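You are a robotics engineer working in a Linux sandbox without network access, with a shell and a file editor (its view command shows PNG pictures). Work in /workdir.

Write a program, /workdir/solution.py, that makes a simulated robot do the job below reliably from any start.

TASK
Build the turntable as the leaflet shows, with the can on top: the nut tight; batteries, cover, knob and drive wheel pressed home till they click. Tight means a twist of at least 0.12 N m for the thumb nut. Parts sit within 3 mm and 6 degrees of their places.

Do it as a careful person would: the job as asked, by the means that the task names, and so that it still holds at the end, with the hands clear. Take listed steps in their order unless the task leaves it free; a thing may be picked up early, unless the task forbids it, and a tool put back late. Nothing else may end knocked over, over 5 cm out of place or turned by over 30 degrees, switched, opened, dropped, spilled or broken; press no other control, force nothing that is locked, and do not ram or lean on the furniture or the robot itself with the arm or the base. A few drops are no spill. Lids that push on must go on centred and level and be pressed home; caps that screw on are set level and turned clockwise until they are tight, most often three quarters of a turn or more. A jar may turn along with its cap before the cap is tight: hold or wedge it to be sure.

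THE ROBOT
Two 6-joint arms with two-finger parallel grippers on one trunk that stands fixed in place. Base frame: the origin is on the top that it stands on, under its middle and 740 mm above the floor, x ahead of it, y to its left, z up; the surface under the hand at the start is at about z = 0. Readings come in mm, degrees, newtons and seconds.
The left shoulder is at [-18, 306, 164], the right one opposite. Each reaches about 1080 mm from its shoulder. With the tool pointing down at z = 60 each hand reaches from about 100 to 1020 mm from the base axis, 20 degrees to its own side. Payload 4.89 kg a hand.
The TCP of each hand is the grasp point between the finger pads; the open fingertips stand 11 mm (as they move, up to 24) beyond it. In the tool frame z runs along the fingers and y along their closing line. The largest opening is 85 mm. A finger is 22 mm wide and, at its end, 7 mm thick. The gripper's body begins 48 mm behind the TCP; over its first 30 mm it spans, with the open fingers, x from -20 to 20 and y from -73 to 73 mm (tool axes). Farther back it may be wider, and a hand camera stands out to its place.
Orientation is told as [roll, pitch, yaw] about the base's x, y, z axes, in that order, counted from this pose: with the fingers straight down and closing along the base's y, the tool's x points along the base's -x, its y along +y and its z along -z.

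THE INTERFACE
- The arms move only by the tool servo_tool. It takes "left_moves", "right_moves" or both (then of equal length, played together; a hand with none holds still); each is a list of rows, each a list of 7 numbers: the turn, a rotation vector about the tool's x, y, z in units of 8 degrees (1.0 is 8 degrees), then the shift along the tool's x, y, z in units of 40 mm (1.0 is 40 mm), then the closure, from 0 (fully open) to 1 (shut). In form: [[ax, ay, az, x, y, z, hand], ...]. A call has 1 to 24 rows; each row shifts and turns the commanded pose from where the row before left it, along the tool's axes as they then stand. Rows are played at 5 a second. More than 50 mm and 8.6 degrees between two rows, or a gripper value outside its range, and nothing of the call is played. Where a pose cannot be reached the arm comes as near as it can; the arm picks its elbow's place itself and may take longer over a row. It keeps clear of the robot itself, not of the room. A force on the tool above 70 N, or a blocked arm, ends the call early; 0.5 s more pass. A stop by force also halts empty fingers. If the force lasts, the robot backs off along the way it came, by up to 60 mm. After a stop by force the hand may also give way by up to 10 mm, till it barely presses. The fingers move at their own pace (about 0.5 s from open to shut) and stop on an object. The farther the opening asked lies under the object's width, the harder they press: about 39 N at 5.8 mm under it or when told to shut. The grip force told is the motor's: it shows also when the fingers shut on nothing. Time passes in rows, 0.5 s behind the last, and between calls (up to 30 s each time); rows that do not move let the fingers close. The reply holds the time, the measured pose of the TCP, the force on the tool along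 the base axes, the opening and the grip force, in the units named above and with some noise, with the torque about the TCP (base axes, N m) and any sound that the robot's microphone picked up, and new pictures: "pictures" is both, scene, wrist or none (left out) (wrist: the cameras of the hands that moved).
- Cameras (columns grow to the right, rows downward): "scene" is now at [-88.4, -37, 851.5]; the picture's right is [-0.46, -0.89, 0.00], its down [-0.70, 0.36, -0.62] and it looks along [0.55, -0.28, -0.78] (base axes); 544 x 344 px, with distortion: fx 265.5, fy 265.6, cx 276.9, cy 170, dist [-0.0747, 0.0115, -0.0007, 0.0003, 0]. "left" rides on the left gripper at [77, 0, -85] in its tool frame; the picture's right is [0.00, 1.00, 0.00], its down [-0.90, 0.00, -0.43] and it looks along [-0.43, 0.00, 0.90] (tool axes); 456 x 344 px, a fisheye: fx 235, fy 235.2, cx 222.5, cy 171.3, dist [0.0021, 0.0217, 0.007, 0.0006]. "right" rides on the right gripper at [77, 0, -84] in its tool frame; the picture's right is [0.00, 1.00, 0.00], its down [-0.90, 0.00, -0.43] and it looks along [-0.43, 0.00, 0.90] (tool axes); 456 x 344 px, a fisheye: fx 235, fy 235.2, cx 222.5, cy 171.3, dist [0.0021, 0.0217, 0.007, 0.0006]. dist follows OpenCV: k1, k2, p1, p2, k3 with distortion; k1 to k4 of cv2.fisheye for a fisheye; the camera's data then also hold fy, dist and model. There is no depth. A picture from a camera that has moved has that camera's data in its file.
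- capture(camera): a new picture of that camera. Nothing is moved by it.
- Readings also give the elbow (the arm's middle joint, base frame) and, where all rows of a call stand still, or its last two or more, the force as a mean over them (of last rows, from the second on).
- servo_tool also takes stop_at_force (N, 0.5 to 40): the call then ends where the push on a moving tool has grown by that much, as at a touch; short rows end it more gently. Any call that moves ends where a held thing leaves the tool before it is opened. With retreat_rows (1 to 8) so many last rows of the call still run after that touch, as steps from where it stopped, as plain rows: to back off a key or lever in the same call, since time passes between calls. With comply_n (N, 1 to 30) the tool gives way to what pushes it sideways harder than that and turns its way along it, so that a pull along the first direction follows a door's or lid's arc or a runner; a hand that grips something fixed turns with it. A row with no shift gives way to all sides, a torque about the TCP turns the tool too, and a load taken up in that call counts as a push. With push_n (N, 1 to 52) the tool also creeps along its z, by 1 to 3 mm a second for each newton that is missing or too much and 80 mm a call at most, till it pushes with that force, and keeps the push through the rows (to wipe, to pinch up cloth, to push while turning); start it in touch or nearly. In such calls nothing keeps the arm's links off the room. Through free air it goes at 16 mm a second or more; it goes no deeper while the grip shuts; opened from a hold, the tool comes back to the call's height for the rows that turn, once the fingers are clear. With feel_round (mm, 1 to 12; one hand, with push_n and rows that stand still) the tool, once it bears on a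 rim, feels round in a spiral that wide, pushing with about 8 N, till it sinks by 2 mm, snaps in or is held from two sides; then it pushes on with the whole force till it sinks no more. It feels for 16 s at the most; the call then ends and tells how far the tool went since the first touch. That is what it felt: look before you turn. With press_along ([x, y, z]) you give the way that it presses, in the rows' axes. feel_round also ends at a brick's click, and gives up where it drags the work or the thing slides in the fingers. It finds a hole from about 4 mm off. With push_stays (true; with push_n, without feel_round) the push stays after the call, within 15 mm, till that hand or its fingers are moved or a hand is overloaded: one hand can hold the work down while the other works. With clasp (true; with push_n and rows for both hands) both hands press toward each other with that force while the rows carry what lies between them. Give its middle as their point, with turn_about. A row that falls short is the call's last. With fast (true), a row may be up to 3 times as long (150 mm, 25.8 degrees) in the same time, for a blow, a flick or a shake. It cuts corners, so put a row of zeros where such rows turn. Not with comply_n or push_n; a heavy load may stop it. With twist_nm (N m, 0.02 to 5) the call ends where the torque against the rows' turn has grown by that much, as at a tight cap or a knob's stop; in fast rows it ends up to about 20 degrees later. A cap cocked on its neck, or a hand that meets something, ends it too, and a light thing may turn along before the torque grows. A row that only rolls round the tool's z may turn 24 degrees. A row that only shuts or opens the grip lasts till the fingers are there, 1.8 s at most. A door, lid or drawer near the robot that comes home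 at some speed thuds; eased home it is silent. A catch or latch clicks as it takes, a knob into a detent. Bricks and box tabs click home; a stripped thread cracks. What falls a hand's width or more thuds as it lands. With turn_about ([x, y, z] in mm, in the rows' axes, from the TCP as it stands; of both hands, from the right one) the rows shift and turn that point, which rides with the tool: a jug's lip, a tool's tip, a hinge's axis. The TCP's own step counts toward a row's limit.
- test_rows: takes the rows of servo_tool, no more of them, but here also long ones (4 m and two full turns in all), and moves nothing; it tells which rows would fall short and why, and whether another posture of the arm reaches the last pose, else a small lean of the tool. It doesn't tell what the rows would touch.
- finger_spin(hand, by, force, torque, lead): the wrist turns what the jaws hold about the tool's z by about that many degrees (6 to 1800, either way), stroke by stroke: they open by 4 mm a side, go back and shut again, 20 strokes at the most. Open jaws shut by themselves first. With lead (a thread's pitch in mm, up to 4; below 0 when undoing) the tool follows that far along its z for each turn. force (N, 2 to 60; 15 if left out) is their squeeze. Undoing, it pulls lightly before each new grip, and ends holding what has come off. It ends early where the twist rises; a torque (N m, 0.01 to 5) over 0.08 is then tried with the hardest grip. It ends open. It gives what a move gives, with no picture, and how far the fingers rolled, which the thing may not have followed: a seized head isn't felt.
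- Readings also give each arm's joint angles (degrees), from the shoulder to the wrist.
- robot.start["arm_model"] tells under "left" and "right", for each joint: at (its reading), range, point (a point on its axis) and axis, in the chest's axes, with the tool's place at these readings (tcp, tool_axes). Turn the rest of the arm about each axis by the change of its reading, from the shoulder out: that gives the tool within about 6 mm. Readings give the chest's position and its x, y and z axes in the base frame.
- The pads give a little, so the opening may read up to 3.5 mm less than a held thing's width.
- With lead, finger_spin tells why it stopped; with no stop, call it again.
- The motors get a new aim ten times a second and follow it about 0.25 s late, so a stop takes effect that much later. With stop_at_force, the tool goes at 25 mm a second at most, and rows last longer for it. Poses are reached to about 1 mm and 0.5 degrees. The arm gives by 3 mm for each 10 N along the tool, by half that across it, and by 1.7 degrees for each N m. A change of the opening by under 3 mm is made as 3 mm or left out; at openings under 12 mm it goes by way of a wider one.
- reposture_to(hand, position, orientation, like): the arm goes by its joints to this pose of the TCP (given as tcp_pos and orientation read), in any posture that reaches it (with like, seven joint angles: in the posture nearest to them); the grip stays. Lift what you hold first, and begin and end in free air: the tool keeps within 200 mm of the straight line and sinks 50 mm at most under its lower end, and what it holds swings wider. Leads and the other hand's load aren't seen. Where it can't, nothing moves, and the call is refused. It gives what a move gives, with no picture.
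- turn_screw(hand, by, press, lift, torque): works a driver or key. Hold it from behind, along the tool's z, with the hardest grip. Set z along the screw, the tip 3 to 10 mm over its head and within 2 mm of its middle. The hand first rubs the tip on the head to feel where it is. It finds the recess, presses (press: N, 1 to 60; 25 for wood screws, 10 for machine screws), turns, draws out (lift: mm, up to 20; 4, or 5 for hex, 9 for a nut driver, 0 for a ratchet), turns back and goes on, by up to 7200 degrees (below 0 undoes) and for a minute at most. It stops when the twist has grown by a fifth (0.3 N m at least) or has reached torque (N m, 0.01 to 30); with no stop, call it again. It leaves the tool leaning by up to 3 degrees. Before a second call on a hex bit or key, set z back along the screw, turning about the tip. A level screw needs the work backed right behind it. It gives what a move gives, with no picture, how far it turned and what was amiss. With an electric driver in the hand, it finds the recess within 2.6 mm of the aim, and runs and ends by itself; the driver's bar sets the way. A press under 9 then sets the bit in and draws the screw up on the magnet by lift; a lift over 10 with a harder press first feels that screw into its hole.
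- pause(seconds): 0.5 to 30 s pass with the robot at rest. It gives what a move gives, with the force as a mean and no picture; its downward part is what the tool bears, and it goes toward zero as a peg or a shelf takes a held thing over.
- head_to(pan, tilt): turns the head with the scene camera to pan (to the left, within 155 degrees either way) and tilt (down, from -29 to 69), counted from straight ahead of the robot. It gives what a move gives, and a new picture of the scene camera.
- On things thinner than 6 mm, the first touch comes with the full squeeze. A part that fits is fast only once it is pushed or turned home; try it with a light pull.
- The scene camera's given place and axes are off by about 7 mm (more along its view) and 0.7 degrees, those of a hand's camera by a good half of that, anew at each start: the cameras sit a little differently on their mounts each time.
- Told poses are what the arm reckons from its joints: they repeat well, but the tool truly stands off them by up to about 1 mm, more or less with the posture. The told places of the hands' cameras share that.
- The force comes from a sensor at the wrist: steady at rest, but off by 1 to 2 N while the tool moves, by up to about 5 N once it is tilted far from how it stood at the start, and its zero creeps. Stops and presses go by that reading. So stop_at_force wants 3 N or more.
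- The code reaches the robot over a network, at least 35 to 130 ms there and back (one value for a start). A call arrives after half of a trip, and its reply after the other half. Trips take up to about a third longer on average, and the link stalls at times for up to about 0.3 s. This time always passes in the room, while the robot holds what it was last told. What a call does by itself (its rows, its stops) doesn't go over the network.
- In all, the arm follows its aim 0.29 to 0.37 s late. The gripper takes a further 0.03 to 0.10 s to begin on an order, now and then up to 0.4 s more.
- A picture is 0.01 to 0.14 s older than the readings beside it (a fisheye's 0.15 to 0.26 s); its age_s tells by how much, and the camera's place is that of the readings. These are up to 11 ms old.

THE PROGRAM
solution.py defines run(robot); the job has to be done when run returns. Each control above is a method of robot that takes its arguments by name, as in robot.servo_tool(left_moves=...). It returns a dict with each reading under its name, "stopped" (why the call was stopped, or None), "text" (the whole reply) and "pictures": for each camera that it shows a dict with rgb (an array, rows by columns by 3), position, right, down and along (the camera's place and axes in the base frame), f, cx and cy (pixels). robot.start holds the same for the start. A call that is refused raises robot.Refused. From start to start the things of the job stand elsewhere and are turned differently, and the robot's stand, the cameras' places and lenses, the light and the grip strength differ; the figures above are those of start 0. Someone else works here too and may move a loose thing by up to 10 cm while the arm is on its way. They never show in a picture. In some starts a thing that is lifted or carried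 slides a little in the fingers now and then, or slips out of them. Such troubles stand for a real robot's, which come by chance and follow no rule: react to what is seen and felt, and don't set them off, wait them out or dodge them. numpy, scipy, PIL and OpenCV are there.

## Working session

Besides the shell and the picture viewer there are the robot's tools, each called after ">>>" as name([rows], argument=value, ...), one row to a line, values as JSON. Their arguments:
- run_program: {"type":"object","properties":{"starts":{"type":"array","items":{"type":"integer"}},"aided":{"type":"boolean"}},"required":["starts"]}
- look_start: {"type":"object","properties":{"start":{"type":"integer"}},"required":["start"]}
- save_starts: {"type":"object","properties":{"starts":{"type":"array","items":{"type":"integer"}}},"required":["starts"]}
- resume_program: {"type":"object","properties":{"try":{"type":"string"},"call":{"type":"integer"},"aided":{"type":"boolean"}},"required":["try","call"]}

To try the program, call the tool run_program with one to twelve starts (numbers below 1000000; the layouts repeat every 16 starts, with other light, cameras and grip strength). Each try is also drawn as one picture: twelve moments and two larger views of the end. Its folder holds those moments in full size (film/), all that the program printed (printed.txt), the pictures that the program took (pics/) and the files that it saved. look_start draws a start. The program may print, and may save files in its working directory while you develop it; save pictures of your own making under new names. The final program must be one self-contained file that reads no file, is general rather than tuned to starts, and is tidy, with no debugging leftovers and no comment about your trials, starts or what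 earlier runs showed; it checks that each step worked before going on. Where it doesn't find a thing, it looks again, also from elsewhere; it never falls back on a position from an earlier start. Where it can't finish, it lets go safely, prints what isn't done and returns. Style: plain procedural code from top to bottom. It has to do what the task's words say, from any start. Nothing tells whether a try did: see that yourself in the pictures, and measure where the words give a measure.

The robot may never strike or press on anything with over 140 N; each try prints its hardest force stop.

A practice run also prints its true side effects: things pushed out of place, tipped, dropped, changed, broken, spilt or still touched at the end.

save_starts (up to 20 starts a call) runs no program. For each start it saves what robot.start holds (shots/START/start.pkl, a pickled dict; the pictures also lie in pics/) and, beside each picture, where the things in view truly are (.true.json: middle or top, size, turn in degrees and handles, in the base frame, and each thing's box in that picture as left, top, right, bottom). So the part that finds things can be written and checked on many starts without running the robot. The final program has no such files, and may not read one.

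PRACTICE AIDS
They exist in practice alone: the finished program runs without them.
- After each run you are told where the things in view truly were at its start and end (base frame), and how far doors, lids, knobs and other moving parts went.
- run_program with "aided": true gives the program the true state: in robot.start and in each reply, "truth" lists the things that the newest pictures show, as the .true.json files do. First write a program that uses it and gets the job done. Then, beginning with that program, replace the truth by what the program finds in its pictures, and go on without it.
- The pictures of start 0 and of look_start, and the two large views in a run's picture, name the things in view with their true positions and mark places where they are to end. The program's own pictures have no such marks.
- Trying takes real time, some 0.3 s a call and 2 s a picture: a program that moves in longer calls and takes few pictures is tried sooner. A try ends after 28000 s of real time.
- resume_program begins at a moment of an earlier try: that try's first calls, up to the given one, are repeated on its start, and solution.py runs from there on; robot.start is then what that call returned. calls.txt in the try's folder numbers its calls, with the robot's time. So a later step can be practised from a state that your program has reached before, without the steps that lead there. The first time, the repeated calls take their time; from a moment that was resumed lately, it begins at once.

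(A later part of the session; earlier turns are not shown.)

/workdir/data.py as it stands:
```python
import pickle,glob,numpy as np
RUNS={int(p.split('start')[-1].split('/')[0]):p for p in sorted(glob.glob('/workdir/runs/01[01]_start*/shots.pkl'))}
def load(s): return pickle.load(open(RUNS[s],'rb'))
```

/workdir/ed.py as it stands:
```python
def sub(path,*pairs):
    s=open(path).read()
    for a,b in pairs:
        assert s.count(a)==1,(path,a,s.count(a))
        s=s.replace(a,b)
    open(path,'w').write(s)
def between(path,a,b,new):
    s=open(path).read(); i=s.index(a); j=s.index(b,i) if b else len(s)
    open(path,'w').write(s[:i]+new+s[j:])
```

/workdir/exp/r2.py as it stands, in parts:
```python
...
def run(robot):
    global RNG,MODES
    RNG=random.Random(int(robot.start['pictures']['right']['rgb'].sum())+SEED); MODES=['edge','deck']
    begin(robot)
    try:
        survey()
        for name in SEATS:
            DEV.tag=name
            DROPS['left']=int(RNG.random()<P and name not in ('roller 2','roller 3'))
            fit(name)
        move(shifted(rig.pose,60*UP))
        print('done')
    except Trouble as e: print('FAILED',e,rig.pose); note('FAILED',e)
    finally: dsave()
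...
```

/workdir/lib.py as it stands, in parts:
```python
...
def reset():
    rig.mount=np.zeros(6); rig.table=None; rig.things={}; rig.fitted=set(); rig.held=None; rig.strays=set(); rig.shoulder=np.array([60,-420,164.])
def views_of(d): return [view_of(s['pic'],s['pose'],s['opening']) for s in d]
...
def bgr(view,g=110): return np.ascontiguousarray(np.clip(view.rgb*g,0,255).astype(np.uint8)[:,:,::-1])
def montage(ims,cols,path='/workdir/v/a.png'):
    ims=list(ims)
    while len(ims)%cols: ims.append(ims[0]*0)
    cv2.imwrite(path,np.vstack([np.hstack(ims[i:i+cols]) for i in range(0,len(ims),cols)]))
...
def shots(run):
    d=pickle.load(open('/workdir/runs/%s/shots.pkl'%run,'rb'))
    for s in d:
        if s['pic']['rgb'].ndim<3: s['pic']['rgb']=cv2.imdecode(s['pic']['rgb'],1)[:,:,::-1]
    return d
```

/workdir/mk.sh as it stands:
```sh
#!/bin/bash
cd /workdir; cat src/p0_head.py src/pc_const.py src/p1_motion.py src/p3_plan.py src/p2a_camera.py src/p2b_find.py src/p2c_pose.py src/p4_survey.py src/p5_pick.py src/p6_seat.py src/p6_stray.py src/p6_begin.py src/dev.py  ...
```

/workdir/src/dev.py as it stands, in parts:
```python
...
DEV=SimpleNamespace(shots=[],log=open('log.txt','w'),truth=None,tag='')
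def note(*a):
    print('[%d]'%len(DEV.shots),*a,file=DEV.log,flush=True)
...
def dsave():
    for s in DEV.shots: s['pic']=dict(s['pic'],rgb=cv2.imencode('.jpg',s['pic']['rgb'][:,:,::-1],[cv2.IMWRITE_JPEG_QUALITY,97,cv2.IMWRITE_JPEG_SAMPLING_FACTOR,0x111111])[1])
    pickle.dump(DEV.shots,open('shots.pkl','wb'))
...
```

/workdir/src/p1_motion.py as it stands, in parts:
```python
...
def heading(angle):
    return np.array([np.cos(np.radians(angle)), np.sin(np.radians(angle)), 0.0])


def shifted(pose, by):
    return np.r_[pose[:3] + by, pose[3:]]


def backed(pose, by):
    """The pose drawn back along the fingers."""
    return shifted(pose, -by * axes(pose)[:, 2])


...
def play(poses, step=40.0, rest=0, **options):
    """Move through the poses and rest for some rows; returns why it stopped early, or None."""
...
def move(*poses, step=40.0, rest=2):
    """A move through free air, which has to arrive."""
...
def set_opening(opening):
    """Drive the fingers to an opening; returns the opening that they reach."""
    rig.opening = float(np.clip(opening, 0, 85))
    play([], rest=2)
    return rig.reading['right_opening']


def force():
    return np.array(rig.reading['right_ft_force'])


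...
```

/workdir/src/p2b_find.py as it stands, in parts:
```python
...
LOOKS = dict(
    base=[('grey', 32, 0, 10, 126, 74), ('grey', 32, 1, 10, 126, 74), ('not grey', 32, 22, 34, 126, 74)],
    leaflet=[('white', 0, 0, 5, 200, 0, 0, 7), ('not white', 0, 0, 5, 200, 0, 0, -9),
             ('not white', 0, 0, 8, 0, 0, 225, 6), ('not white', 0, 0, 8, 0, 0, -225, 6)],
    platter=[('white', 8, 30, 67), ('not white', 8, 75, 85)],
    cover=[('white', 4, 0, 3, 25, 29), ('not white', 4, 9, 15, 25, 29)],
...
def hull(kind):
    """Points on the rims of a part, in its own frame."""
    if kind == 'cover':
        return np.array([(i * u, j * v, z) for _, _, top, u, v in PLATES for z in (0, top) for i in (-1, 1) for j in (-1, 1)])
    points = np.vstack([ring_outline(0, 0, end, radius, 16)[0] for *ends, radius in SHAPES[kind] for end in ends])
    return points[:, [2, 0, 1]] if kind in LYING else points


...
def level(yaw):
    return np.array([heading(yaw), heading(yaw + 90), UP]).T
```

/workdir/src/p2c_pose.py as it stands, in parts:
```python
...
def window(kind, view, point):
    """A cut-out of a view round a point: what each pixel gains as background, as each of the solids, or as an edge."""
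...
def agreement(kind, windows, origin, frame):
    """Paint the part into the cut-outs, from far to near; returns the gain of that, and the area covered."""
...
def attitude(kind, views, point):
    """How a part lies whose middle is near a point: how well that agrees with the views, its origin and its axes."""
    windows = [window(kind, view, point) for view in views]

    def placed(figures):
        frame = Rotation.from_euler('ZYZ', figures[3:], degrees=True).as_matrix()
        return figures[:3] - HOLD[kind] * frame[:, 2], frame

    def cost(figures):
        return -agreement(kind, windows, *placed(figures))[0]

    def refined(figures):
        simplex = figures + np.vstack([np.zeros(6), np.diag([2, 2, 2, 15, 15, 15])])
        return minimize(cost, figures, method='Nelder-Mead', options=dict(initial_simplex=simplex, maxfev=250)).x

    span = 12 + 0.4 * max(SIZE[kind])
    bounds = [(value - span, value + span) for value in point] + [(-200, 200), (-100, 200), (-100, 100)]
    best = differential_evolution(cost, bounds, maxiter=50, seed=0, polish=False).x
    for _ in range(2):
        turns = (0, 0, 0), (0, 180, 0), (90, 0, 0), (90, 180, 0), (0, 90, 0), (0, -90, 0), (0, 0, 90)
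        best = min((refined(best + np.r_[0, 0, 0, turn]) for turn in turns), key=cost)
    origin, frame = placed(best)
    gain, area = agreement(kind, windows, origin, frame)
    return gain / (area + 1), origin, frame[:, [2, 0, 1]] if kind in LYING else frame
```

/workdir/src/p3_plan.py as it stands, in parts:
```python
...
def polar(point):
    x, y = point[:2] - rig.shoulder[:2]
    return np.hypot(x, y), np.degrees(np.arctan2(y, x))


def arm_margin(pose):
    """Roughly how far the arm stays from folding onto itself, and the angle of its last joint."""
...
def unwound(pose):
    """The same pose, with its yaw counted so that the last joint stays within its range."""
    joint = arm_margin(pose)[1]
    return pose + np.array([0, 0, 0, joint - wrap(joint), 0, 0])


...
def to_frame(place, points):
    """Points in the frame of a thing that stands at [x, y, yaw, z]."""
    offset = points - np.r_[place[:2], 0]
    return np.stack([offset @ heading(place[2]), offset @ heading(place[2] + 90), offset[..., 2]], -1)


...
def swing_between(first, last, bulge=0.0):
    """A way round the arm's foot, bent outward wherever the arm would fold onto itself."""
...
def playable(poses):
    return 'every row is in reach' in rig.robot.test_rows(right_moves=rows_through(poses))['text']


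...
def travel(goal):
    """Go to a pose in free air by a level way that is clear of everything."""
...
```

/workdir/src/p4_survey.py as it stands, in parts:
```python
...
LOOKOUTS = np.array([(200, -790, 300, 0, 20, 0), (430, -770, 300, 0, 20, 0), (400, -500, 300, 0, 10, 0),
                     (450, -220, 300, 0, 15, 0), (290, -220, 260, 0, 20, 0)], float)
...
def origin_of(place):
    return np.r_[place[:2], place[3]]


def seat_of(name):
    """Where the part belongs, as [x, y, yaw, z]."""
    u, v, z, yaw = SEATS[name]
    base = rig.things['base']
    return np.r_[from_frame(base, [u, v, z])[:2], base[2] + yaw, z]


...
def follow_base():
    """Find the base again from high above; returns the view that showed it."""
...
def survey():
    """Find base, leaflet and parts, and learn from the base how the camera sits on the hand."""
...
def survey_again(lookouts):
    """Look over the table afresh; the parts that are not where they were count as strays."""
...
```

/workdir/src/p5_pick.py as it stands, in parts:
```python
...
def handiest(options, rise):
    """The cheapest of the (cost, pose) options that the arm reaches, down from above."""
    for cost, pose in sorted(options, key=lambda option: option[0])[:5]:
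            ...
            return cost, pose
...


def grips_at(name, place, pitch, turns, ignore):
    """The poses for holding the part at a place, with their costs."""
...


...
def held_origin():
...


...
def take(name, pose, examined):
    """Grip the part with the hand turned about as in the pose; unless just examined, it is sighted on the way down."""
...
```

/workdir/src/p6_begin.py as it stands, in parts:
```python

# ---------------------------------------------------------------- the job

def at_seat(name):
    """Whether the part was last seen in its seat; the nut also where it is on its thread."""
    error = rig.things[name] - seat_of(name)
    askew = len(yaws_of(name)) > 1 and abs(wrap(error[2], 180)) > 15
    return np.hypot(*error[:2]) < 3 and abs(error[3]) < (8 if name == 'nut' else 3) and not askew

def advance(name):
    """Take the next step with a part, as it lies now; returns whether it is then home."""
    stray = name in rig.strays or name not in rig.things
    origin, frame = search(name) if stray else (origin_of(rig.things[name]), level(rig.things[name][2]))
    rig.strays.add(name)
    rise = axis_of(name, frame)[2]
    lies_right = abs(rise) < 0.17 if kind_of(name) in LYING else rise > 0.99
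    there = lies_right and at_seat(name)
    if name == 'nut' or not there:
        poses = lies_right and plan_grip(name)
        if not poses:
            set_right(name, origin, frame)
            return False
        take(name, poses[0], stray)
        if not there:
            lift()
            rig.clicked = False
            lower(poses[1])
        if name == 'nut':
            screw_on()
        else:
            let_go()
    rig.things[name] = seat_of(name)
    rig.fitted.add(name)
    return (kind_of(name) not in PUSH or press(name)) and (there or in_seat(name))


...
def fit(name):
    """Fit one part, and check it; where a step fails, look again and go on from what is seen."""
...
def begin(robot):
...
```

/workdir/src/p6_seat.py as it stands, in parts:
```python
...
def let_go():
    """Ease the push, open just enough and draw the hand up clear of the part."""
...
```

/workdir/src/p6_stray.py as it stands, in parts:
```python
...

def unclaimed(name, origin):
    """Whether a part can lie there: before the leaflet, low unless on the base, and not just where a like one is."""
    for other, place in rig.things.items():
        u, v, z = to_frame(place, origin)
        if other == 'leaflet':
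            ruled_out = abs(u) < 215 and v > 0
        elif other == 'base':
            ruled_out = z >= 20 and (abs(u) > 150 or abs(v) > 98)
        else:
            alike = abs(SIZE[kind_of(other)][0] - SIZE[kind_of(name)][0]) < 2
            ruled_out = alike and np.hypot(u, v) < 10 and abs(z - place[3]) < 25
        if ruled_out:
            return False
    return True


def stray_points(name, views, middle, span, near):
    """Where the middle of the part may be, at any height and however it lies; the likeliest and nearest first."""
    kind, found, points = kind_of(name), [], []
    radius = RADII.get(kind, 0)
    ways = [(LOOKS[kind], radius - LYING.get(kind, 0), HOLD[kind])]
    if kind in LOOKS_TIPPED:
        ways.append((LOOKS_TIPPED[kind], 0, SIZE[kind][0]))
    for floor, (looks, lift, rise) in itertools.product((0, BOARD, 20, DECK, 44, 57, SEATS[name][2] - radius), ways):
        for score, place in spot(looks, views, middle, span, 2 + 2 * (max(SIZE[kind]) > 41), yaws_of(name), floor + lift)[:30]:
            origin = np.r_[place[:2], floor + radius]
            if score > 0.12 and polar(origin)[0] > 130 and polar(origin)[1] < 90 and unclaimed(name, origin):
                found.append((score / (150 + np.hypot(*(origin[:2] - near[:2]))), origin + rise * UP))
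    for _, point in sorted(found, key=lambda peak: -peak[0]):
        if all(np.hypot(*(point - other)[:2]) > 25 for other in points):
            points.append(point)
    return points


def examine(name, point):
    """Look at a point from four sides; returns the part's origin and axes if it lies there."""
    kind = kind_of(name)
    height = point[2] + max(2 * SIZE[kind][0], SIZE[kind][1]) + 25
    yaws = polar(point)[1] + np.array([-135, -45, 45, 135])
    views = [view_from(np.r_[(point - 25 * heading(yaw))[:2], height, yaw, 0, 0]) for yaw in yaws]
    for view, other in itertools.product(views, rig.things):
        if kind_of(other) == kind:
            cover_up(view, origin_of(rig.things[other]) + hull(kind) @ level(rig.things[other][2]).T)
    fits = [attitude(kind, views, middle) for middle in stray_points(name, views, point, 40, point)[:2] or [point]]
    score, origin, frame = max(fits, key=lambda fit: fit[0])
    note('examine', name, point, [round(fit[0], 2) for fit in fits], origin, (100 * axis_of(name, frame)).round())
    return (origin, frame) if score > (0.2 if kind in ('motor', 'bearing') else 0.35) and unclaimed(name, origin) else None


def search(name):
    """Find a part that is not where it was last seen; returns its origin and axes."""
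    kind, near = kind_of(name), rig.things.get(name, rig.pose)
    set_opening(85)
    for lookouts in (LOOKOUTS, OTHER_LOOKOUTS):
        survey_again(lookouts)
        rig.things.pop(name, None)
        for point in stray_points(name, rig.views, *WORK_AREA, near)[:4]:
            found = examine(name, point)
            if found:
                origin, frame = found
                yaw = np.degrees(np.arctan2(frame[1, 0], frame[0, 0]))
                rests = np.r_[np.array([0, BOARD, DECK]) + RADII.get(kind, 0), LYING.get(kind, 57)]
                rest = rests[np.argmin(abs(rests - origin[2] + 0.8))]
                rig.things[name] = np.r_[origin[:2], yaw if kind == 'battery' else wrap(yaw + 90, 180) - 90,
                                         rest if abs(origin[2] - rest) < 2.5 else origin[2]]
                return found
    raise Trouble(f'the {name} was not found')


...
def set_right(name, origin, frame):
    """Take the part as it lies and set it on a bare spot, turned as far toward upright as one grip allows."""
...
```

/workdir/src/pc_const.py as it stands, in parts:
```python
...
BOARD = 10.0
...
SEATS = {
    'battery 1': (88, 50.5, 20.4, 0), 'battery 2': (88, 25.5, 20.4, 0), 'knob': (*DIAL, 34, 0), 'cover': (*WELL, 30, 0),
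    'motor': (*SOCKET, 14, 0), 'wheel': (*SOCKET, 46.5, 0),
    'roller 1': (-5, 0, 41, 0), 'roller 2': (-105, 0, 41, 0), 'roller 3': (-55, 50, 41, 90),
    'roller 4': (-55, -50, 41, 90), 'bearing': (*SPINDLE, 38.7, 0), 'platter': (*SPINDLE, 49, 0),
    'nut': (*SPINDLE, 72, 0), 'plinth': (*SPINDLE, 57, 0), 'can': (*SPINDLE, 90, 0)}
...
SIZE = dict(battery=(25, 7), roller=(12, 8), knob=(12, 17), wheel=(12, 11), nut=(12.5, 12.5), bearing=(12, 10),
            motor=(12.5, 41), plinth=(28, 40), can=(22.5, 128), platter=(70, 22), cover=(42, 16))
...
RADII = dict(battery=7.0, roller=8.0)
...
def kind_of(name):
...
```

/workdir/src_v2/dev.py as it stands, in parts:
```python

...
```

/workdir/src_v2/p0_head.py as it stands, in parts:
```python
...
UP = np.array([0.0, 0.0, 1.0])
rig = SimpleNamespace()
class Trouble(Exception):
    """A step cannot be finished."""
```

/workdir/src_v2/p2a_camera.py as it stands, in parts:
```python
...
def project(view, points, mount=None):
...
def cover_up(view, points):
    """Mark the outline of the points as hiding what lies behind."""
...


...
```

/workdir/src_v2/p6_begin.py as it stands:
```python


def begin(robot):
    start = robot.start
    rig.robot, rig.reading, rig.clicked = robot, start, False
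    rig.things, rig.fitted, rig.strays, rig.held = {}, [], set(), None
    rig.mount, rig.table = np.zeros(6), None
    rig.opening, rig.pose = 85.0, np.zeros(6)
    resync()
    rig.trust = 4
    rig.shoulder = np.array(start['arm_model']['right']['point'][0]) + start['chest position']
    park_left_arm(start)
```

```bash
cd /workdir; cat > lg.sh <<'E'
#!/bin/bash
# lg.sh run [n] : condensed log
grep -v "\] base \|\] survey {\|\] carry\|\] sight\|SOUND\|\] slide\|\] plan.*array\|\] top\|calibrate" /workdir/runs/$1/log.txt | sed 's/array(//g; s/np.float64//g; s/  */ /g' | cut -c1-${2:-150}
E
chmod +x lg.sh; ./lg.sh 023_start15 | head -24; echo; ./lg.sh 023_start1 | head -60; ls -la runs/023*/shots.pkl
```

```text
[13] grip battery 1 14.0 26.4 [ 0.3 0.6 0.6 0.1 -0.1 0. ] [-0.2 -0.5 0.8]
[13] FORCED DROP battery 1 deck [ 411.4 -495.4 61.4] -14
[13] TROUBLE the battery 1 was dropped on purpose [ 412.2 -495.8 83.6 -105.9 -0. 0. ]
[19] survey again ['battery 1', 'motor'] {'battery 1': None, 'motor': [ 94., -706., 0., 0.])}
[23] examine battery 1 [ 410. -494. 39.] [np.float32(0.66)] [ 409.9 -495.1 40.1] [-27. -96. 3.]
[23] plan battery 1 None
[23] set right battery 1 89 90 386
[23] grip 15.3 [ 411.9 -488. 58.8 -105.8 5. 0. ] [ 341.5 -137.1 25.4 -85.8 6.5 0. ] [-9. -0. 17.9] 14
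[23] grip battery 1 14.0 26.4 [ 0. -0.4 0.1 -0.3 0.2 0.1] [ 0. -0.4 0.5]
[23] sunk [-464.3 -164.9 -12.4] [-1.4 -0.6 8. ]
[23] NOT HOME battery 1
[29] survey again ['battery 1'] {'battery 1': [ 342. , -146. , -90. , 15.3])}
[33] examine battery 1 [ 342. -144. 7.] [np.float32(0.73)] [ 342.5 -144.1 7.8] [ 6. -100. -1.]
[33] grip battery 1 14.0 25.7 [ 0.3 0.8 -0.8 0. -0.1 0.1] [-0.9 0. 1.4]
[34] sunk [-0.3 -0.7 7.5] [-1.5 1.7 6.2]
[34] pressed battery 1 -0.4 12.5 True
[35] in seat battery 1 [0.84] [ 0.3 -3.1] 0.0
[37] grip battery 2 14.0 25.9 [-0. 0.1 0.6 0.1 0.2 -0.1] [-1.4 0.1 1.6]
[37] FORCED DROP battery 2 edge [ 268.8 -406.4 50.6] 5
[37] TROUBLE the battery 2 was dropped on purpose [ 271.2 -402.5 72.7 -101.9 -10. -4.8]
[43] survey again ['battery 2'] {'battery 2': [ 146. , -444. , -75. , 15.3])}
[47] examine battery 2 [ 336. -630. 51.] [np.float32(0.17)] [ 336.7 -638. 33.4] [-27. -8. 96.]
[51] examine battery 2 [ 96. -116. 7.] [np.float32(0.0)] [ 344. 304.6 -2152.2] [-19. 98. -2.]
[57] survey again ['battery 2'] {'battery 2': [ 144. , -444. , -75. , 15.3])}

[13] TROUBLE the battery 1 has been moved [ 133. -173.5 56.2 -83.6 0. 0. ]
[19] survey again [] {}
[23] examine battery 1 [ 136. -204. 17.] [np.float32(0.71), np.float32(0.71)] [ 135.6 -202.8 16.6] [ 12. -99. 2.]
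[23] grip battery 1 14.0 19.7 [ 0.3 -0.1 -0.6 -0.1 -0.1 0.1] [0.1 0.5 0.1]
[23] FORCED DROP battery 1 deck [ 394.1 -520.7 47.7] -11
[23] TROUBLE the battery 1 was dropped on purpose [ 393. -521.4 69.4 -84.3 -0. -0.5]
[29] survey again ['battery 1'] {'battery 1': [ 90. , -122. , -90. , 15.3])}
[33] examine battery 1 [ 394. -522. 39.] [np.float32(0.71), np.float32(0.66)] [ 394.2 -521.5 40.2] [ 12. -99. -1.]
[33] grip battery 1 14.0 21.1 [ 0.2 -0.1 -0.7 -0. 0.1 -0.1] [0.2 0.1 0.2]
[34] sunk [0.7 0.3 8.7] [ 0.6 -0.2 5.2]
[34] pressed battery 1 -0.1 11.3 True
[35] in seat battery 1 [0.87] [-0.4 -3.3] 0.75
[37] grip battery 2 14.0 32.4 [-0.7 -0.3 0. -0.2 0.2 -0.1] [-0.6 -0.7 0.7]
[37] FORCED DROP battery 2 edge [ 351.7 -337.4 48.4] 4
[37] TROUBLE the battery 2 was dropped on purpose [ 351. -332.6 70.9 -84.2 -15. -0. ]
[43] survey again ['battery 2'] {'battery 2': [ 346. , -282. , -90. , 15.3])}
[47] examine battery 2 [ 346. -280. 7.] [np.float32(0.69)] [ 347.4 -280.5 8.4] [ -7. 100. -1.]
[47] grip battery 2 14.0 19.5 [-0.5 -0.3 -0.2 0.1 -0.1 0.4] [ 0.2 0.2 -0.1]
[48] sunk [0.2 0.4 6.9] [0.5 0. 5.8]
[48] pressed battery 2 0.0 11.6 True
[49] in seat battery 2 [0.83] [-0.4 -3.2] 0.5999999999999943
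[51] grip knob 23.7 31.7 [-0.1 -0.1 0.6 -0.3 0. 0.1] [0.4 0. 0.1]
[51] FORCED DROP knob edge [ 259.2 -646.8 41.8] 15
[51] TROUBLE the knob was dropped on purpose [ 259. -646.6 71.2 -53.8 0. 0. ]
[57] survey again ['knob'] {'knob': [ 266., -650., 0., 0.])}
[61] examine knob [ 266. -650. 8.5] [np.float32(0.51), np.float32(-0.03)] [ 266. -650. 1.3] [ -2. 3. 100.]
[61] grip knob 23.7 32.3 [-0.2 0.1 -0.8 -0. -0.1 -0.1] [ 0.4 -0.1 -0.1]
[62] sunk [-0.1 -0.6 2.6] [-1. 0.8 5.6]
[62] pressed knob 0.0 26.7 True
[63] in seat knob [0.97] [ 0. -0.9] 0.0
[65] grip cover 12.0 21.9 [-0.1 -0.1 -0.1 0.2 0. 0. ] [ 0.1 -0.2 0.1]
[65] FORCED DROP cover edge [ 328.9 -639.1 50.1] 15
[65] TROUBLE the cover was dropped on purpose [ 328.8 -639.5 82.8 -87.4 0. 0. ]
[71] survey again ['cover'] {'cover': [ 326., -648., -45., 0.])}
[75] examine cover [ 326. -648. 21.] [np.float32(0.55)] [ 323. -639. 21.] [ 6. -72. 69.]
[79] examine cover [ 330. -516. 31.] [np.float32(0.07), np.float32(0.1)] [ 401.7 -547.1 4.1] [-99. -11. 8.]
[83] examine cover [ 366. -516. 21.] [np.float32(0.1), np.float32(0.1)] [ 371.4 -426.5 7.5] [ 84. 13. -53.]
[87] examine cover [ 358. -376. 41.] [np.float32(-0.88)] [ 649.1 -90.5 -902.3] [-32. 93. 18.]
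[93] survey again ['cover'] {'cover': [ 326., -648., -45., 0.])}
[97] examine cover [ 326. -648. 21.] [np.float32(0.56)] [ 322.7 -639.1 20.6] [ 7. -72. 69.]
[101] examine cover [ 330. -516. 31.] [np.float32(0.06), np.float32(0.06)] [ 377.4 -446.7 25.9] [95. 10. 28.]
[105] examine cover [ 262. -532. 41.] [np.float32(0.18), np.float32(0.13)] [ 344.6 -512.6 36.4] [ -0. -0. -100.]
[109] examine cover [ 350. -376. 43.] [np.float32(-0.18)] [ 317.2 -346.1 -6.9] [ 8. -98. 17.]
[109] TROUBLE the cover was not found [ 370.2 -390.9 152. 143.6 0. -0. ]
[115] survey again ['cover'] {'cover': [ 326., -648., -45., 0.])}
[119] examine cover [ 358. -376. 41.] [np.float32(0.24)] [ 321.5 -156.7 -432.9] [ 73. -58. -36.]
[123] examine cover [ 358. -440. 68.] [np.float32(-0.06), np.float32(0.38)] [ 418.4 -565. 116.2] [-100. -4. 8.]
[127] examine cover [ 454. -248. 11.] [np.float32(0.38), np.float32(0.38)] [ 480.2 -242.7 50.4] [ 38. 16. -91.]
[131] examine cover [ 326. -648. 21.] [np.float32(0.56)] [ 322.8 -639.1 21.3] [ 7. -73. 68.]
[137] survey again ['cover'] {'cover': [ 326., -648., -45., 0.])}
[141] examine cover [ 354. -376. 43.] [np.float32(-0.32)] [ 366.3 -351.7 -22.5] [ 6. 99. -14.]
[145] examine cover [ 322. -648. 21.] [np.float32(0.56)] [ 322.9 -638.9 21.5] [ 7. -72. 69.]
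[149] examine cover [ 298. -380. 55.] [np.float32(-0.13), np.float32(-0.06)] [ 283.6 -354.3 -4.9] [ -8. 98. -16.]
[153] examine cover [ 450. -228. 21.] [np.float32(0.39), np.float32(0.38)] [ 481.3 -229.5 54.2] [ 28. 4. -96.]
[153] TROUBLE the cover was not found [ 473.7 -236.1 130.1 161.2 0. 0. ]
[159] survey again ['cover'] {'cover': [ 326., -648., -45., 0.])}
[163] examine cover [ 454. -236. 11.] [np.float32(0.39), np.float32(0.38)] [ 480.2 -227.1 47.3] [ 21. -3. -98.]
[167] examine cover [ 474. -272. 11.] [np.float32(0.37), np.float32(0.4)] [ 479.8 -248.9 43.2] [ 27. 21. -94.]
[171] examine cover [ 478. -188. 11.] [np.float32(0.37), np.float32(0.37)] [ 486.9 -219.1 49.9] [ 14. -16. -98.]
[175] examine cover [ 546. -228. 21.] [np.float32(0.38), np.float32(0.39)] [ 498.3 -231.1 67.3] [ -1. -1. -100.]
-rw-r--r-- 1 agent agent 23397355 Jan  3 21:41 runs/023_start1/shots.pkl
-rw-r--r-- 1 agent agent 20896212 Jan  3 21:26 runs/023_start15/shots.pkl
```

```bash
cd /workdir; grep -B3 "fell short" runs/023_start1/log.txt | cut -c1-160 | head; python - <<'E'
from ed import *
between('src/p6_stray.py','def unclaimed','def stray_points','''def alike(name):
    """The known parts of the same colour as this one, with their places."""
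    return [(kind_of(other), place) for other, place in rig.things.items()
            if other in SEATS and LOOKS[kind_of(other)][0][0] == LOOKS[kind_of(name)][0][0]]


def plausible(name, origin, foot):
    """Whether a part can lie there: before the leaflet, low unless on the base, and not where a like one is."""
    u, v, _ = to_frame(rig.things['base'], origin)
    if not -4 < foot < (95 if abs(u) < 150 and abs(v) < 98 else BOARD + 6) or polar(origin)[0] < 75 or polar(origin)[1] > 90:
        return False
    if 'leaflet' in rig.things:
        u, v, _ = to_frame(rig.things['leaflet'], origin)
        if abs(u) < 215 and v > 0:
            return False
    return all(np.hypot(*(origin[:2] - place[:2])) > RADII.get(kind, SIZE[kind][0]) + 2 or abs(origin[2] - place[3]) > 12
               for kind, place in alike(name))


''')
sub('src/p6_stray.py',("if score > 0.12 and polar(origin)[0] > 130 and polar(origin)[1] < 90 and unclaimed(name, origin):","if score > 0.12 and plausible(name, origin, floor):"),
("    yaws = polar(point)[1] + np.array([-135, -45, 45, 135])\n","    yaws = polar(point)[1] + np.array([-160, -70, 20, 110])\n"),
("""    for view, other in itertools.product(views, rig.things):
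        if kind_of(other) == kind:
            cover_up(view, origin_of(rig.things[other]) + hull(kind) @ level(rig.things[other][2]).T)
""","""    for view, (other, place) in itertools.product(views, alike(name)):
        if other == kind:
            cover_up(view, origin_of(place) + hull(kind) @ level(place[2]).T)
"""),
("""    return (origin, frame) if score > (0.2 if kind in ('motor', 'bearing') else 0.35) and unclaimed(name, origin) else None
""","""    foot = (origin + hull(kind) @ frame.T)[:, 2].min()
    if score > (0.2 if kind in ('motor', 'bearing') else 0.4) and plausible(name, origin, foot):
        return origin, frame
    return None
"""),("[round(fit[0], 2) for fit in fits]","[round(float(fit[0]), 2) for fit in fits]"),
("""    raise Trouble(f'the {name} was not found')""","""    rig.things[name] = np.r_[near[:2], 0, 0]
    raise Trouble(f'the {name} was not found')"""))
sub('src/p2c_pose.py',("""        return -agreement(kind, windows, *placed(figures))[0]
""","""        return 100 * max(0, abs(figures[:3] - point).max() - span) - agreement(kind, windows, *placed(figures))[0]
"""),("""    span = 12 + 0.4 * max(SIZE[kind])
""",""),("""    windows = [window(kind, view, point) for view in views]
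""","""    windows = [window(kind, view, point) for view in views]
    span = 12 + 0.4 * max(SIZE[kind])
"""))
sub('src/p6_begin.py',("""def advance(name):""",'''def draw_base_out():
    """Draw the base a little away from the arm by the platter's hub, so that the hand can stand upright on the nut."""
    seat = seat_of('platter')
    options = [(cost + pitch / 2, pose) for pitch in range(0, 36, 5)
               for cost, pose in grips_at('platter', seat, pitch, range(0, 360, 15), ['base', *rig.fitted])]
    pose = handiest(options, 0)[1]
    if pose is None:
        raise Trouble('the base stands too near the arm')
    take('platter', pose, True)
    distance, angle = polar(seat)
    play([shifted(rig.pose, min(ELBOW_ROOM + 5 - distance, 45) * heading(angle))], step=3, rest=2, stop_at_force=35)
    note('drawn', distance, polar(held_origin()), force())
    let_go()
    follow_base()


def advance(name):'''),("""        if not poses:
            set_right(name, origin, frame)
            return False
""","""        if not poses:
            if lies_right and name == 'nut' and polar(seat_of(name))[0] < ELBOW_ROOM:
                draw_base_out()
            else:
                set_right(name, origin, frame)
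            return False
"""),("""# ---------------------------------------------------------------- the job
""","""# ---------------------------------------------------------------- the job

# From this distance from the arm's foot on, the upright hand reaches down anywhere.
ELBOW_ROOM = 225.0

"""))
s=open('src/dev.py').read()
s+='''_search=search
def search(name):
    try: return _search(name)
    except Trouble as e:
        DEV.lost=getattr(DEV,'lost',0)+1
        if DEV.lost>=2: raise SystemError(str(e))
        raise
'''
open('src/dev.py','w').write(s)
for f in ('exp/r1.py','exp/r2.py'): sub(f,("except Trouble as e","except (Trouble,SystemError) as e"))
E
cat > exp/d7.py <<'E'
def run(robot):
    begin(robot)
    try:
        survey()
        travel(unwound(np.array([330.,-560,160,-20,30,0])))
        for ang in (-30,):
          for pitch in (30,40,50,60):
            for yaw,sg in ((ang,1),(ang+180,-1)):
                last=None
                for r in range(170,60,-10):
                    rig.opening=58
                    tip=np.r_[rig.shoulder[:2]+r*heading(ang)[:2],8]
                    p=unwound(backed(np.r_[tip,yaw,sg*pitch,0],20))
                    way=list(swing_between(rig.pose,backed(p,120)))[::3]+[backed(p,120),backed(p,40),p]
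                    if not playable(way[-24:]): break
                    last=(r,np.round(arm_margin(p)))
                note('reach',pitch,yaw,last)
        seat=seat_of('nut'); d,a=polar(seat)
        rig.opening=30
        p=unwound(backed(np.r_[seat[:2],52,a,25,0],22))
        travel(backed(p,80)); move(p,step=10); note(set_opening(0))
        for k in range(int((d-172)/5)):
            play([shifted(rig.pose,-5*heading(a))],step=3,rest=1)
            if k%4==0: note('drag',force())
            if np.linalg.norm(force())>25: break
        set_opening(30); move(backed(rig.pose,80)); set_opening(85)
        follow_base(); note('BASE',rig.things['base'],polar(seat_of('nut')))
        survey_again(LOOKOUTS)
        for name in SEATS:
            DEV.tag=name
            fit(name)
        move(shifted(rig.pose,60*UP))
        print('done')
    except (Trouble,SystemError) as e: print('FAILED',e,rig.pose); note('FAILED',e)
    finally: dsave()
E
./mk.sh exp/d7.py
```

```text
[207] examine cover [ 554. -236.   11.] [np.float32(0.41), np.float32(0.41)] [ 499.5 -228.5   69.7] [  -0.    0. -100.]
[211] examine cover [ 458. -260.   21.] [np.float32(0.39), np.float32(0.38)] [ 481.2 -235.2   52. ] [ 29.   2. -96.]
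[215] examine cover [ 454. -228.   11.] [np.float32(0.38), np.float32(0.38)] [ 480.8 -227.5   50.2] [ 24.   5. -97.]
[218] TROUBLE the arm fell short of its aim [ 666.2 -420.6  334.1  132.1    0.7   -4.9]
[218] TROUBLE the arm fell short of its aim [ 383.7 -503.1  339.4   10.2   18.3   -2.7]
```

>>> run_program(starts=[6,12])

```text
start 6: the program ran to its end; ended at 751 s after 680 calls; force stops 0; side effects: none; picture: runs/024_start6/film.png
truly, at the start (base frame, mm): turntable base middle [283.0, -513.0, 40.0], turned -80.0 degrees; motor middle [63.0, -604.0, 21.0], turned -170.0 degrees; roller middle [262.0, -126.0, 16.0], turned -88.0 degrees; roller middle [264.0, -170.0, 16.0], turned -88.0 degrees; roller middle [265.0, -214.0, 16.0], turned -88.0 degrees; roller middle [266.0, -258.0, 16.0], turned -88.0 degrees; ball bearing middle [83.0, -708.0, 5.0], turned -156.0 degrees; platter middle [382.0, -212.0, 11.0], turned 177.0 degrees; plinth middle [322.0, -765.0, 20.0], turned 160.0 degrees; display can middle [354.0, -879.0, 64.0], turned -80.0 degrees; battery middle [199.0, -150.0, 15.0], turned -88.0 degrees; battery middle [201.0, -238.0, 15.0], turned -88.0 degrees; battery cover middle [244.0, -870.0, 8.0], turned -92.0 degrees; speed knob middle [124.0, -627.0, 9.0], turned -163.0 degrees; drive wheel middle [257.0, -701.0, 6.0], turned -179.0 degrees; thumb nut middle [199.0, -703.0, 6.0], turned -173.0 degrees
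truly, at the end (base frame, mm): turntable base middle [252.0, -506.0, 40.0], turned -75.0 degrees; motor middle [308.0, -497.0, 35.0], turned -136.0 degrees; roller middle [251.0, -501.0, 41.0], turned 105.0 degrees; roller middle [225.0, -405.0, 41.0], turned -75.0 degrees; roller middle [190.0, -465.0, 41.0], turned -165.0 degrees; roller middle [287.0, -440.0, 41.0], turned -165.0 degrees; ball bearing middle [238.0, -453.0, 69.0], turned -37.0 degrees; platter middle [382.0, -212.0, 11.0], turned 177.0 degrees; plinth middle [322.0, -765.0, 20.0], turned 160.0 degrees; display can middle [354.0, -879.0, 64.0], turned -80.0 degrees; battery middle [323.0, -578.0, 21.0], turned -75.0 degrees; battery middle [299.0, -585.0, 21.0], turned -75.0 degrees; battery cover middle [311.0, -582.0, 38.0], turned -75.0 degrees; speed knob middle [228.0, -603.0, 43.0], turned -163.0 degrees; drive wheel middle [308.0, -497.0, 52.0], turned -180.0 degrees; thumb nut middle [199.0, -703.0, 6.0], turned -173.0 degrees
Trouble: the motor is not where it was.
Trouble: the arm was stopped (out of reach).
FAILED the arm was stopped (out of reach) [ 265.  -472.2  118.5   16.7   -0.2    0.1]

start 12: the program ran to its end; ended at 1447 s after 1076 calls; force stops 0; side effects: none; picture: runs/024_start12/film.png
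truly, at the start (base frame, mm): turntable base middle [327.0, -493.0, 40.0], turned -98.0 degrees; motor middle [178.0, -679.0, 21.0], turned 152.0 degrees; roller middle [255.0, -138.0, 16.0], turned -99.0 degrees; roller middle [248.0, -181.0, 16.0], turned -99.0 degrees; roller middle [242.0, -225.0, 16.0], turned -99.0 degrees; roller middle [235.0, -268.0, 16.0], turned -99.0 degrees; ball bearing middle [110.0, -780.0, 5.0], turned -156.0 degrees; platter middle [416.0, -236.0, 11.0], turned -173.0 degrees; plinth middle [390.0, -741.0, 20.0], turned 154.0 degrees; display can middle [392.0, -850.0, 64.0], turned -104.0 degrees; battery middle [188.0, -149.0, 15.0], turned -99.0 degrees; battery middle [175.0, -236.0, 15.0], turned -99.0 degrees; battery cover middle [268.0, -877.0, 8.0], turned -91.0 degrees; speed knob middle [278.0, -680.0, 9.0], turned -161.0 degrees; drive wheel middle [114.0, -723.0, 6.0], turned 152.0 degrees; thumb nut middle [330.0, -676.0, 6.0], turned -178.0 degrees
truly, at the end (base frame, mm): turntable base middle [257.0, -485.0, 40.0], turned -74.0 degrees; roller middle [256.0, -479.0, 41.0], turned -74.0 degrees; roller middle [228.0, -384.0, 41.0], turned -74.0 degrees; roller middle [290.0, -419.0, 41.0], turned -164.0 degrees; roller middle [194.0, -446.0, 41.0], turned -164.0 degrees; platter middle [416.0, -236.0, 11.0], turned -173.0 degrees; plinth middle [390.0, -741.0, 20.0], turned 154.0 degrees; display can middle [392.0, -850.0, 64.0], turned -104.0 degrees; battery middle [330.0, -555.0, 21.0], turned -74.0 degrees; battery middle [306.0, -562.0, 21.0], turned -74.0 degrees; speed knob middle [243.0, -62.0, 12.0], turned -63.0 degrees; long black tile middle [196.0, -3.0, 4.0], turned -84.0 degrees; trivet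 frame middle [319.0, 57.0, 6.0], turned -89.0 degrees; parts board middle [210.0, -198.0, 5.0], turned -98.0 degrees; long beige tile middle [193.0, 105.0, 4.0], turned -87.0 degrees; trivet leaflet middle [558.0, 303.0, 133.0], turned -89.0 degrees
Trouble: the bearing slipped out.
Trouble: the bearing does not go into its seat.
Trouble: the bearing does not go into its seat.
Trouble: the bearing was missed.
Trouble: the bearing was missed.
Trouble: the bearing was missed.
Trouble: the bearing was missed.
Trouble: the bearing was missed.
FAILED the bearing could not be fitted [253.6 -63.1  34.8  -9.4  40.    0. ]
```

```bash
cd /workdir; ./lg.sh 024_start6 | head -16; ./lg.sh 024_start6 | tail -22; grep "plan bearing\|plan roller 4" runs/024_start6/log.txt | sed 's/  */ /g'; echo; ./lg.sh 024_start12 | grep -A60 "BASE\|grip bearing" | awk '/BASE/{print} /grip bearing/{f=1} f' | grep -v "  *sunk" | head -50
```

```text
[11] reach 30 -30 (120, [-11., -30.]))
[11] reach 30 150 (110, [ 6., 148.]))
[11] reach 40 -30 (90, [-14., -29.]))
[11] reach 40 150 (90, [ 14., 151.]))
[11] reach 50 -30 (90, [ 12., -26.]))
[11] reach 50 150 (90, [ 36., 154.]))
[11] reach 60 -30 (80, [ 28., -24.]))
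[11] reach 60 150 (80, [ 46., 156.]))
[11] 8.0
[11] drag [ 6.4 -0.4 0. ]
[11] drag [ 4.9 -1. 0.3]
[11] drag [17.1 -1.8 0.8]
[12] BASE [ 251.9 -506.7 -75.4] ((181.2892480662985), (-10.633604970855787))
[18] survey again [] {}
[20] grip battery 1 14.1 19.7 [-0.2 0.1 0.4 0.1 0. -0.1] [-0.4 0. 0.7]
[21] sunk [-0. -0.2 7. ] [-1. 1.7 5.5]
[54] sunk [ 0.1 0.1 11.3] [-1.7 1.6 6.1]
[54] sunk [-0.5 0.9 11.6] [-1.6 1.4 6.3]
[54] sunk [-1.7 0.5 0.2] [-1. 1.4 6.9]
[55] in seat roller 1 [0.97] [-1. 1.7] -1.0499999999999972
[57] grip roller 2 16.0 32.8 [ 0.4 0.4 0.3 0. -0.1 0. ] [-0.5 -0.1 0.3]
[58] sunk [0.6 0.2 3.5] [-2.7 1. 8.9]
[59] in seat roller 2 [0.96] [-0.5 -1.3] 4.049999999999997
[61] grip roller 3 16.0 32.9 [ 0.4 1.1 0.1 -0.1 -0.2 0. ] [-0.6 0.6 0.3]
[62] sunk [-0.1 -0.2 -0.2] [-2. 1.2 5.8]
[63] in seat roller 3 [0.95] [-0.8 -0.4] -0.29999999999999716
[65] grip roller 4 16.0 32.3 [ 0.3 -0.1 -0.3 0.3 -0.1 -0.1] [-1.4 0.7 0.4]
[66] sunk [-0.7 0.5 5.2] [-1.7 1.1 6.6]
[67] in seat roller 4 [0.97] [0.4 0.7] 3.0
[69] grip bearing 23.6 32.0 [-0.2 0.3 -0.2 0.2 -0.1 -0.1] [ 0. -0.1 0.3]
[70] sunk [-0.3 -0.2 32.1] [-2.1 0.9 7. ]
[70] pressed bearing 26.1 55.5 False
[70] STOPPED stopped in row 3 (right hand): the held thing left the tool; the commanded pose is now the measured one
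[70] NOT HOME bearing
[76] survey again [] {}
[78] TROUBLE the arm was stopped (out of reach) [ 260.8 -469.2 118.3 6.4 -0.2 0.1]
[84] survey again ['bearing'] {'bearing': None}
[87] FAILED the arm was stopped (out of reach)
[63] plan roller 4 (array([ 268.3, -205.5, 37.4, 75. , 25. , 0. ]), array([ 198.1, -463.5, 62.4, 14.6, 25. , 0. ]))
[67] plan bearing (array([ 83.1, -713.5, 27.3, -105. , 10. , 0. ]), array([ 241.6, -453. , 66. , 14.6, 10. , 0. ]))

[12] BASE [ 253.1 -483.8 -73.3] ((177.6612241194847), (-3.5779748270118916))
[60] grip bearing 23.7 35.9 [-0.2 0.1 0.2 -0.1 0. 0.1] [-0.2 -0.1 0.5]
[60] STOPPED stopped in row 10 (right hand): the held thing left the tool; the commanded pose is now the measured one
[60] TROUBLE the bearing slipped out [ 216.9 -691.8 47.3 -70.5 10. -0.1]
[66] survey again ['bearing'] {'bearing': [ 184., -726., 0., 0.])}
[70] examine bearing [ 180. -722. 12.] [0.59] [ 183.5 -725.3 10.3] [ -2. 0. -100.]
[70] set right bearing 179 90 42
[70] grip 24.5 [ 171.9 -732.2 24.4 -150. 50. -0.6] [ 248.8 -732.1 25.5 30. -38.9 -0.6] [-2.1 -0. 19.5] 24
[70] grip bearing 23.1 35.6 [ 0. -0.1 0.3 -0.1 0.2 0.1] [-2.7 -0.4 2.2]
[70] NOT HOME bearing
[76] survey again ['bearing'] {'bearing': None}
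[80] examine bearing [ 242. -584. 32.] [0.34, 0.36] [ 232.9 -581.6 40.1] [ 1. -1. 100.]
[80] grip bearing 23.7 35.7 [ 0.7 -0.2 0.4 0.1 -0. 0.1] [ 0.8 -0.2 -0.1]
[81] TROUBLE the bearing does not go into its seat [ 243.1 -431.8 106.7 -178.3 -10.1 0.5]
[87] survey again ['bearing'] {'bearing': [256., -64., 0., 0.])}
[91] examine bearing [248. -70. 12.] [0.4, 0.25] [238.1 -64. 5.9] [ 6. -2. 100.]
[91] grip bearing 23.7 36.2 [-0.2 0.7 -0.5 -0. -0.2 -0.1] [-0.2 0. 1. ]
[92] TROUBLE the bearing does not go into its seat [ 244.3 -431.8 105.4 -178.6 -10. 0.9]
[98] survey again ['bearing'] {'bearing': [194., -42., 0., 0.])}
[102] examine bearing [176. -42. 22.] [0.39] [176.9 -43.4 18.7] [ -3. -45. -89.]
[102] set right bearing 153 90 76
[102] grip 11.9 [176.4 -52.3 32.7 86.5 -20. 0. ] [256.8 -61.9 24.7 6.5 43.3 0. ] [-3.6 -0. 16.2] 24
[102] grip bearing 24.1 35.9 [ 0.2 0.1 -0.3 -0.3 0.1 0. ] [-1.3 -0.1 1.3]
[102] NOT HOME bearing
[108] survey again ['bearing'] {'bearing': [260., -58., 0., 0.])}
[112] examine bearing [240. -58. 22.] [0.39, 0.28] [243.8 -62.7 20.9] [ 6. -8. -99.]
[112] set right bearing 174 90 26
[112] grip 21.8 [250.3 -74.4 36. -60. 40. 0.8] [159.5 -56.4 24.9 20. -44. 0.8] [ 0.6 -0. 20.2] 24
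[112] grip bearing 17.2 13.6 [-0.5 -0.9 0.3 0.1 0.2 0.2] [-1.6 0.3 2.3]
[112] TROUBLE the bearing was missed [249.8 -75. 36. -60. 40. 0.8]
[118] survey again ['bearing'] {'bearing': None}
[122] examine bearing [244. -52. 22.] [0.37, 0.24] [242.5 -62.1 12.1] [-20. 23. 95.]
[126] examine bearing [ 224. -114. 12.] [0.42] [243.6 -59.9 11. ] [-18. -98. 12.]
[126] set right bearing 83 0 0
[126] set right bearing 83 90 412
[126] grip 0.7 [243. -63.3 29.1 79.5 5. 0. ] [184.5 -43.8 27.1 59.5 -2. 0. ] [-5. 0. 17.8] 24
[126] grip bearing 27.6 33.3 [-0.4 -0.1 0.3 -0.1 -0.2 0.1] [0.1 0.2 0.8]
[126] TROUBLE the bearing was missed [243.2 -63. 29.1 79.5 5. 0. ]
[132] survey again ['bearing'] {'bearing': None}
[136] examine bearing [244. -52. 22.] [0.38, 0.26] [242.2 -61.4 11.4] [-26. 22. 94.]
[140] examine bearing [ 232. -116. 12.] [0.4] [240.4 -69.5 13.1] [ 27. 96. -10.]
[140] set right bearing 96 0 0
[140] set right bearing 96 90 448
[140] grip 0.6 [242.1 -63.4 28.2 74.1 5. 0. ] [170.7 -52.6 25.1 54.1 -0.5 0. ] [ 5. 0. 15.6] 24
[140] grip bearing 27.9 34.7 [ 0.7 0.1 0.9 0.1 -0.1 -0. ] [ 0.7 0.2 -0.3]
[140] TROUBLE the bearing was missed [241.8 -63.2 28.2 74.1 5. 0. ]
[146] survey again ['bearing'] {'bearing': [228., -66., 0., 0.])}
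[150] examine bearing [244. -52. 22.] [0.39, 0.25] [243.4 -61.3 10.4] [-22. -2. 98.]
[154] examine bearing [ 234. -116. 12.] [0.41] [241.1 -69.9 13.3] [ 23. 97. -10.]
[154] set right bearing 96 0 0
```

```bash
cd /workdir; grep "top bearing" runs/02[14]*/log.txt; cat > t21.py <<'E'
from lib import *
reset()
for p in ([263,-420,200,0,0,0],[260.8,-469.2,118.3,6.4,0,0],[265,-472.2,118.5,16.7,0,0]): print(arm_margin(np.array(p,float)))
d=shots('024_start12'); V=views_of(d)
for i in range(70,76):
    print(i,d[i]['pose'])
ims=[]
for i in list(range(70,76))+[81,82,83,84,85,86]:
    rig.mount=d[i]['mount']; v=V[i]
    c=project(v,np.array([255,-728,12.])); h=60
    if not (0<c[0]<456 and 0<c[1]<344): continue
    im=cv2.getRectSubPix(bgr(v),(2*h,2*h),tuple(map(float,c))); im=cv2.resize(im,(300,300),interpolation=cv2.INTER_CUBIC)
    cv2.putText(im,str(i),(2,12),0,0.45,(0,255,255),1); ims.append(im)
montage(ims,4)
E
python t21.py
```

```text
runs/021_start11/log.txt:[54] top bearing 32.9
runs/021_start13/log.txt:[65] top bearing 31.9
runs/021_start6/log.txt:[85] top bearing 32.6
runs/024_start6/log.txt:[70] top bearing 33.1 20
(np.float64(59.37588789181382), np.float64(-38.72739714471897))
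(np.float64(26.040734735743513), np.float64(-58.06839488802443))
(np.float64(31.93167237524483), np.float64(-67.88117966317976))
70 [ 311.   -465.5   310.4    16.83   15.     -0.1 ]
71 [ 200.6  -789.4   299.5    -0.     20.1     0.28]
72 [ 431.2  -769.1   299.3     0.03   20.1     0.19]
73 [ 400.3 -499.7  299.8    0.1   10.1    0. ]
74 [ 450.1  -219.5   299.9    -0.05   15.1     0.19]
75 [ 290.1  -219.4   260.2    -0.07   20.      0.19]
```

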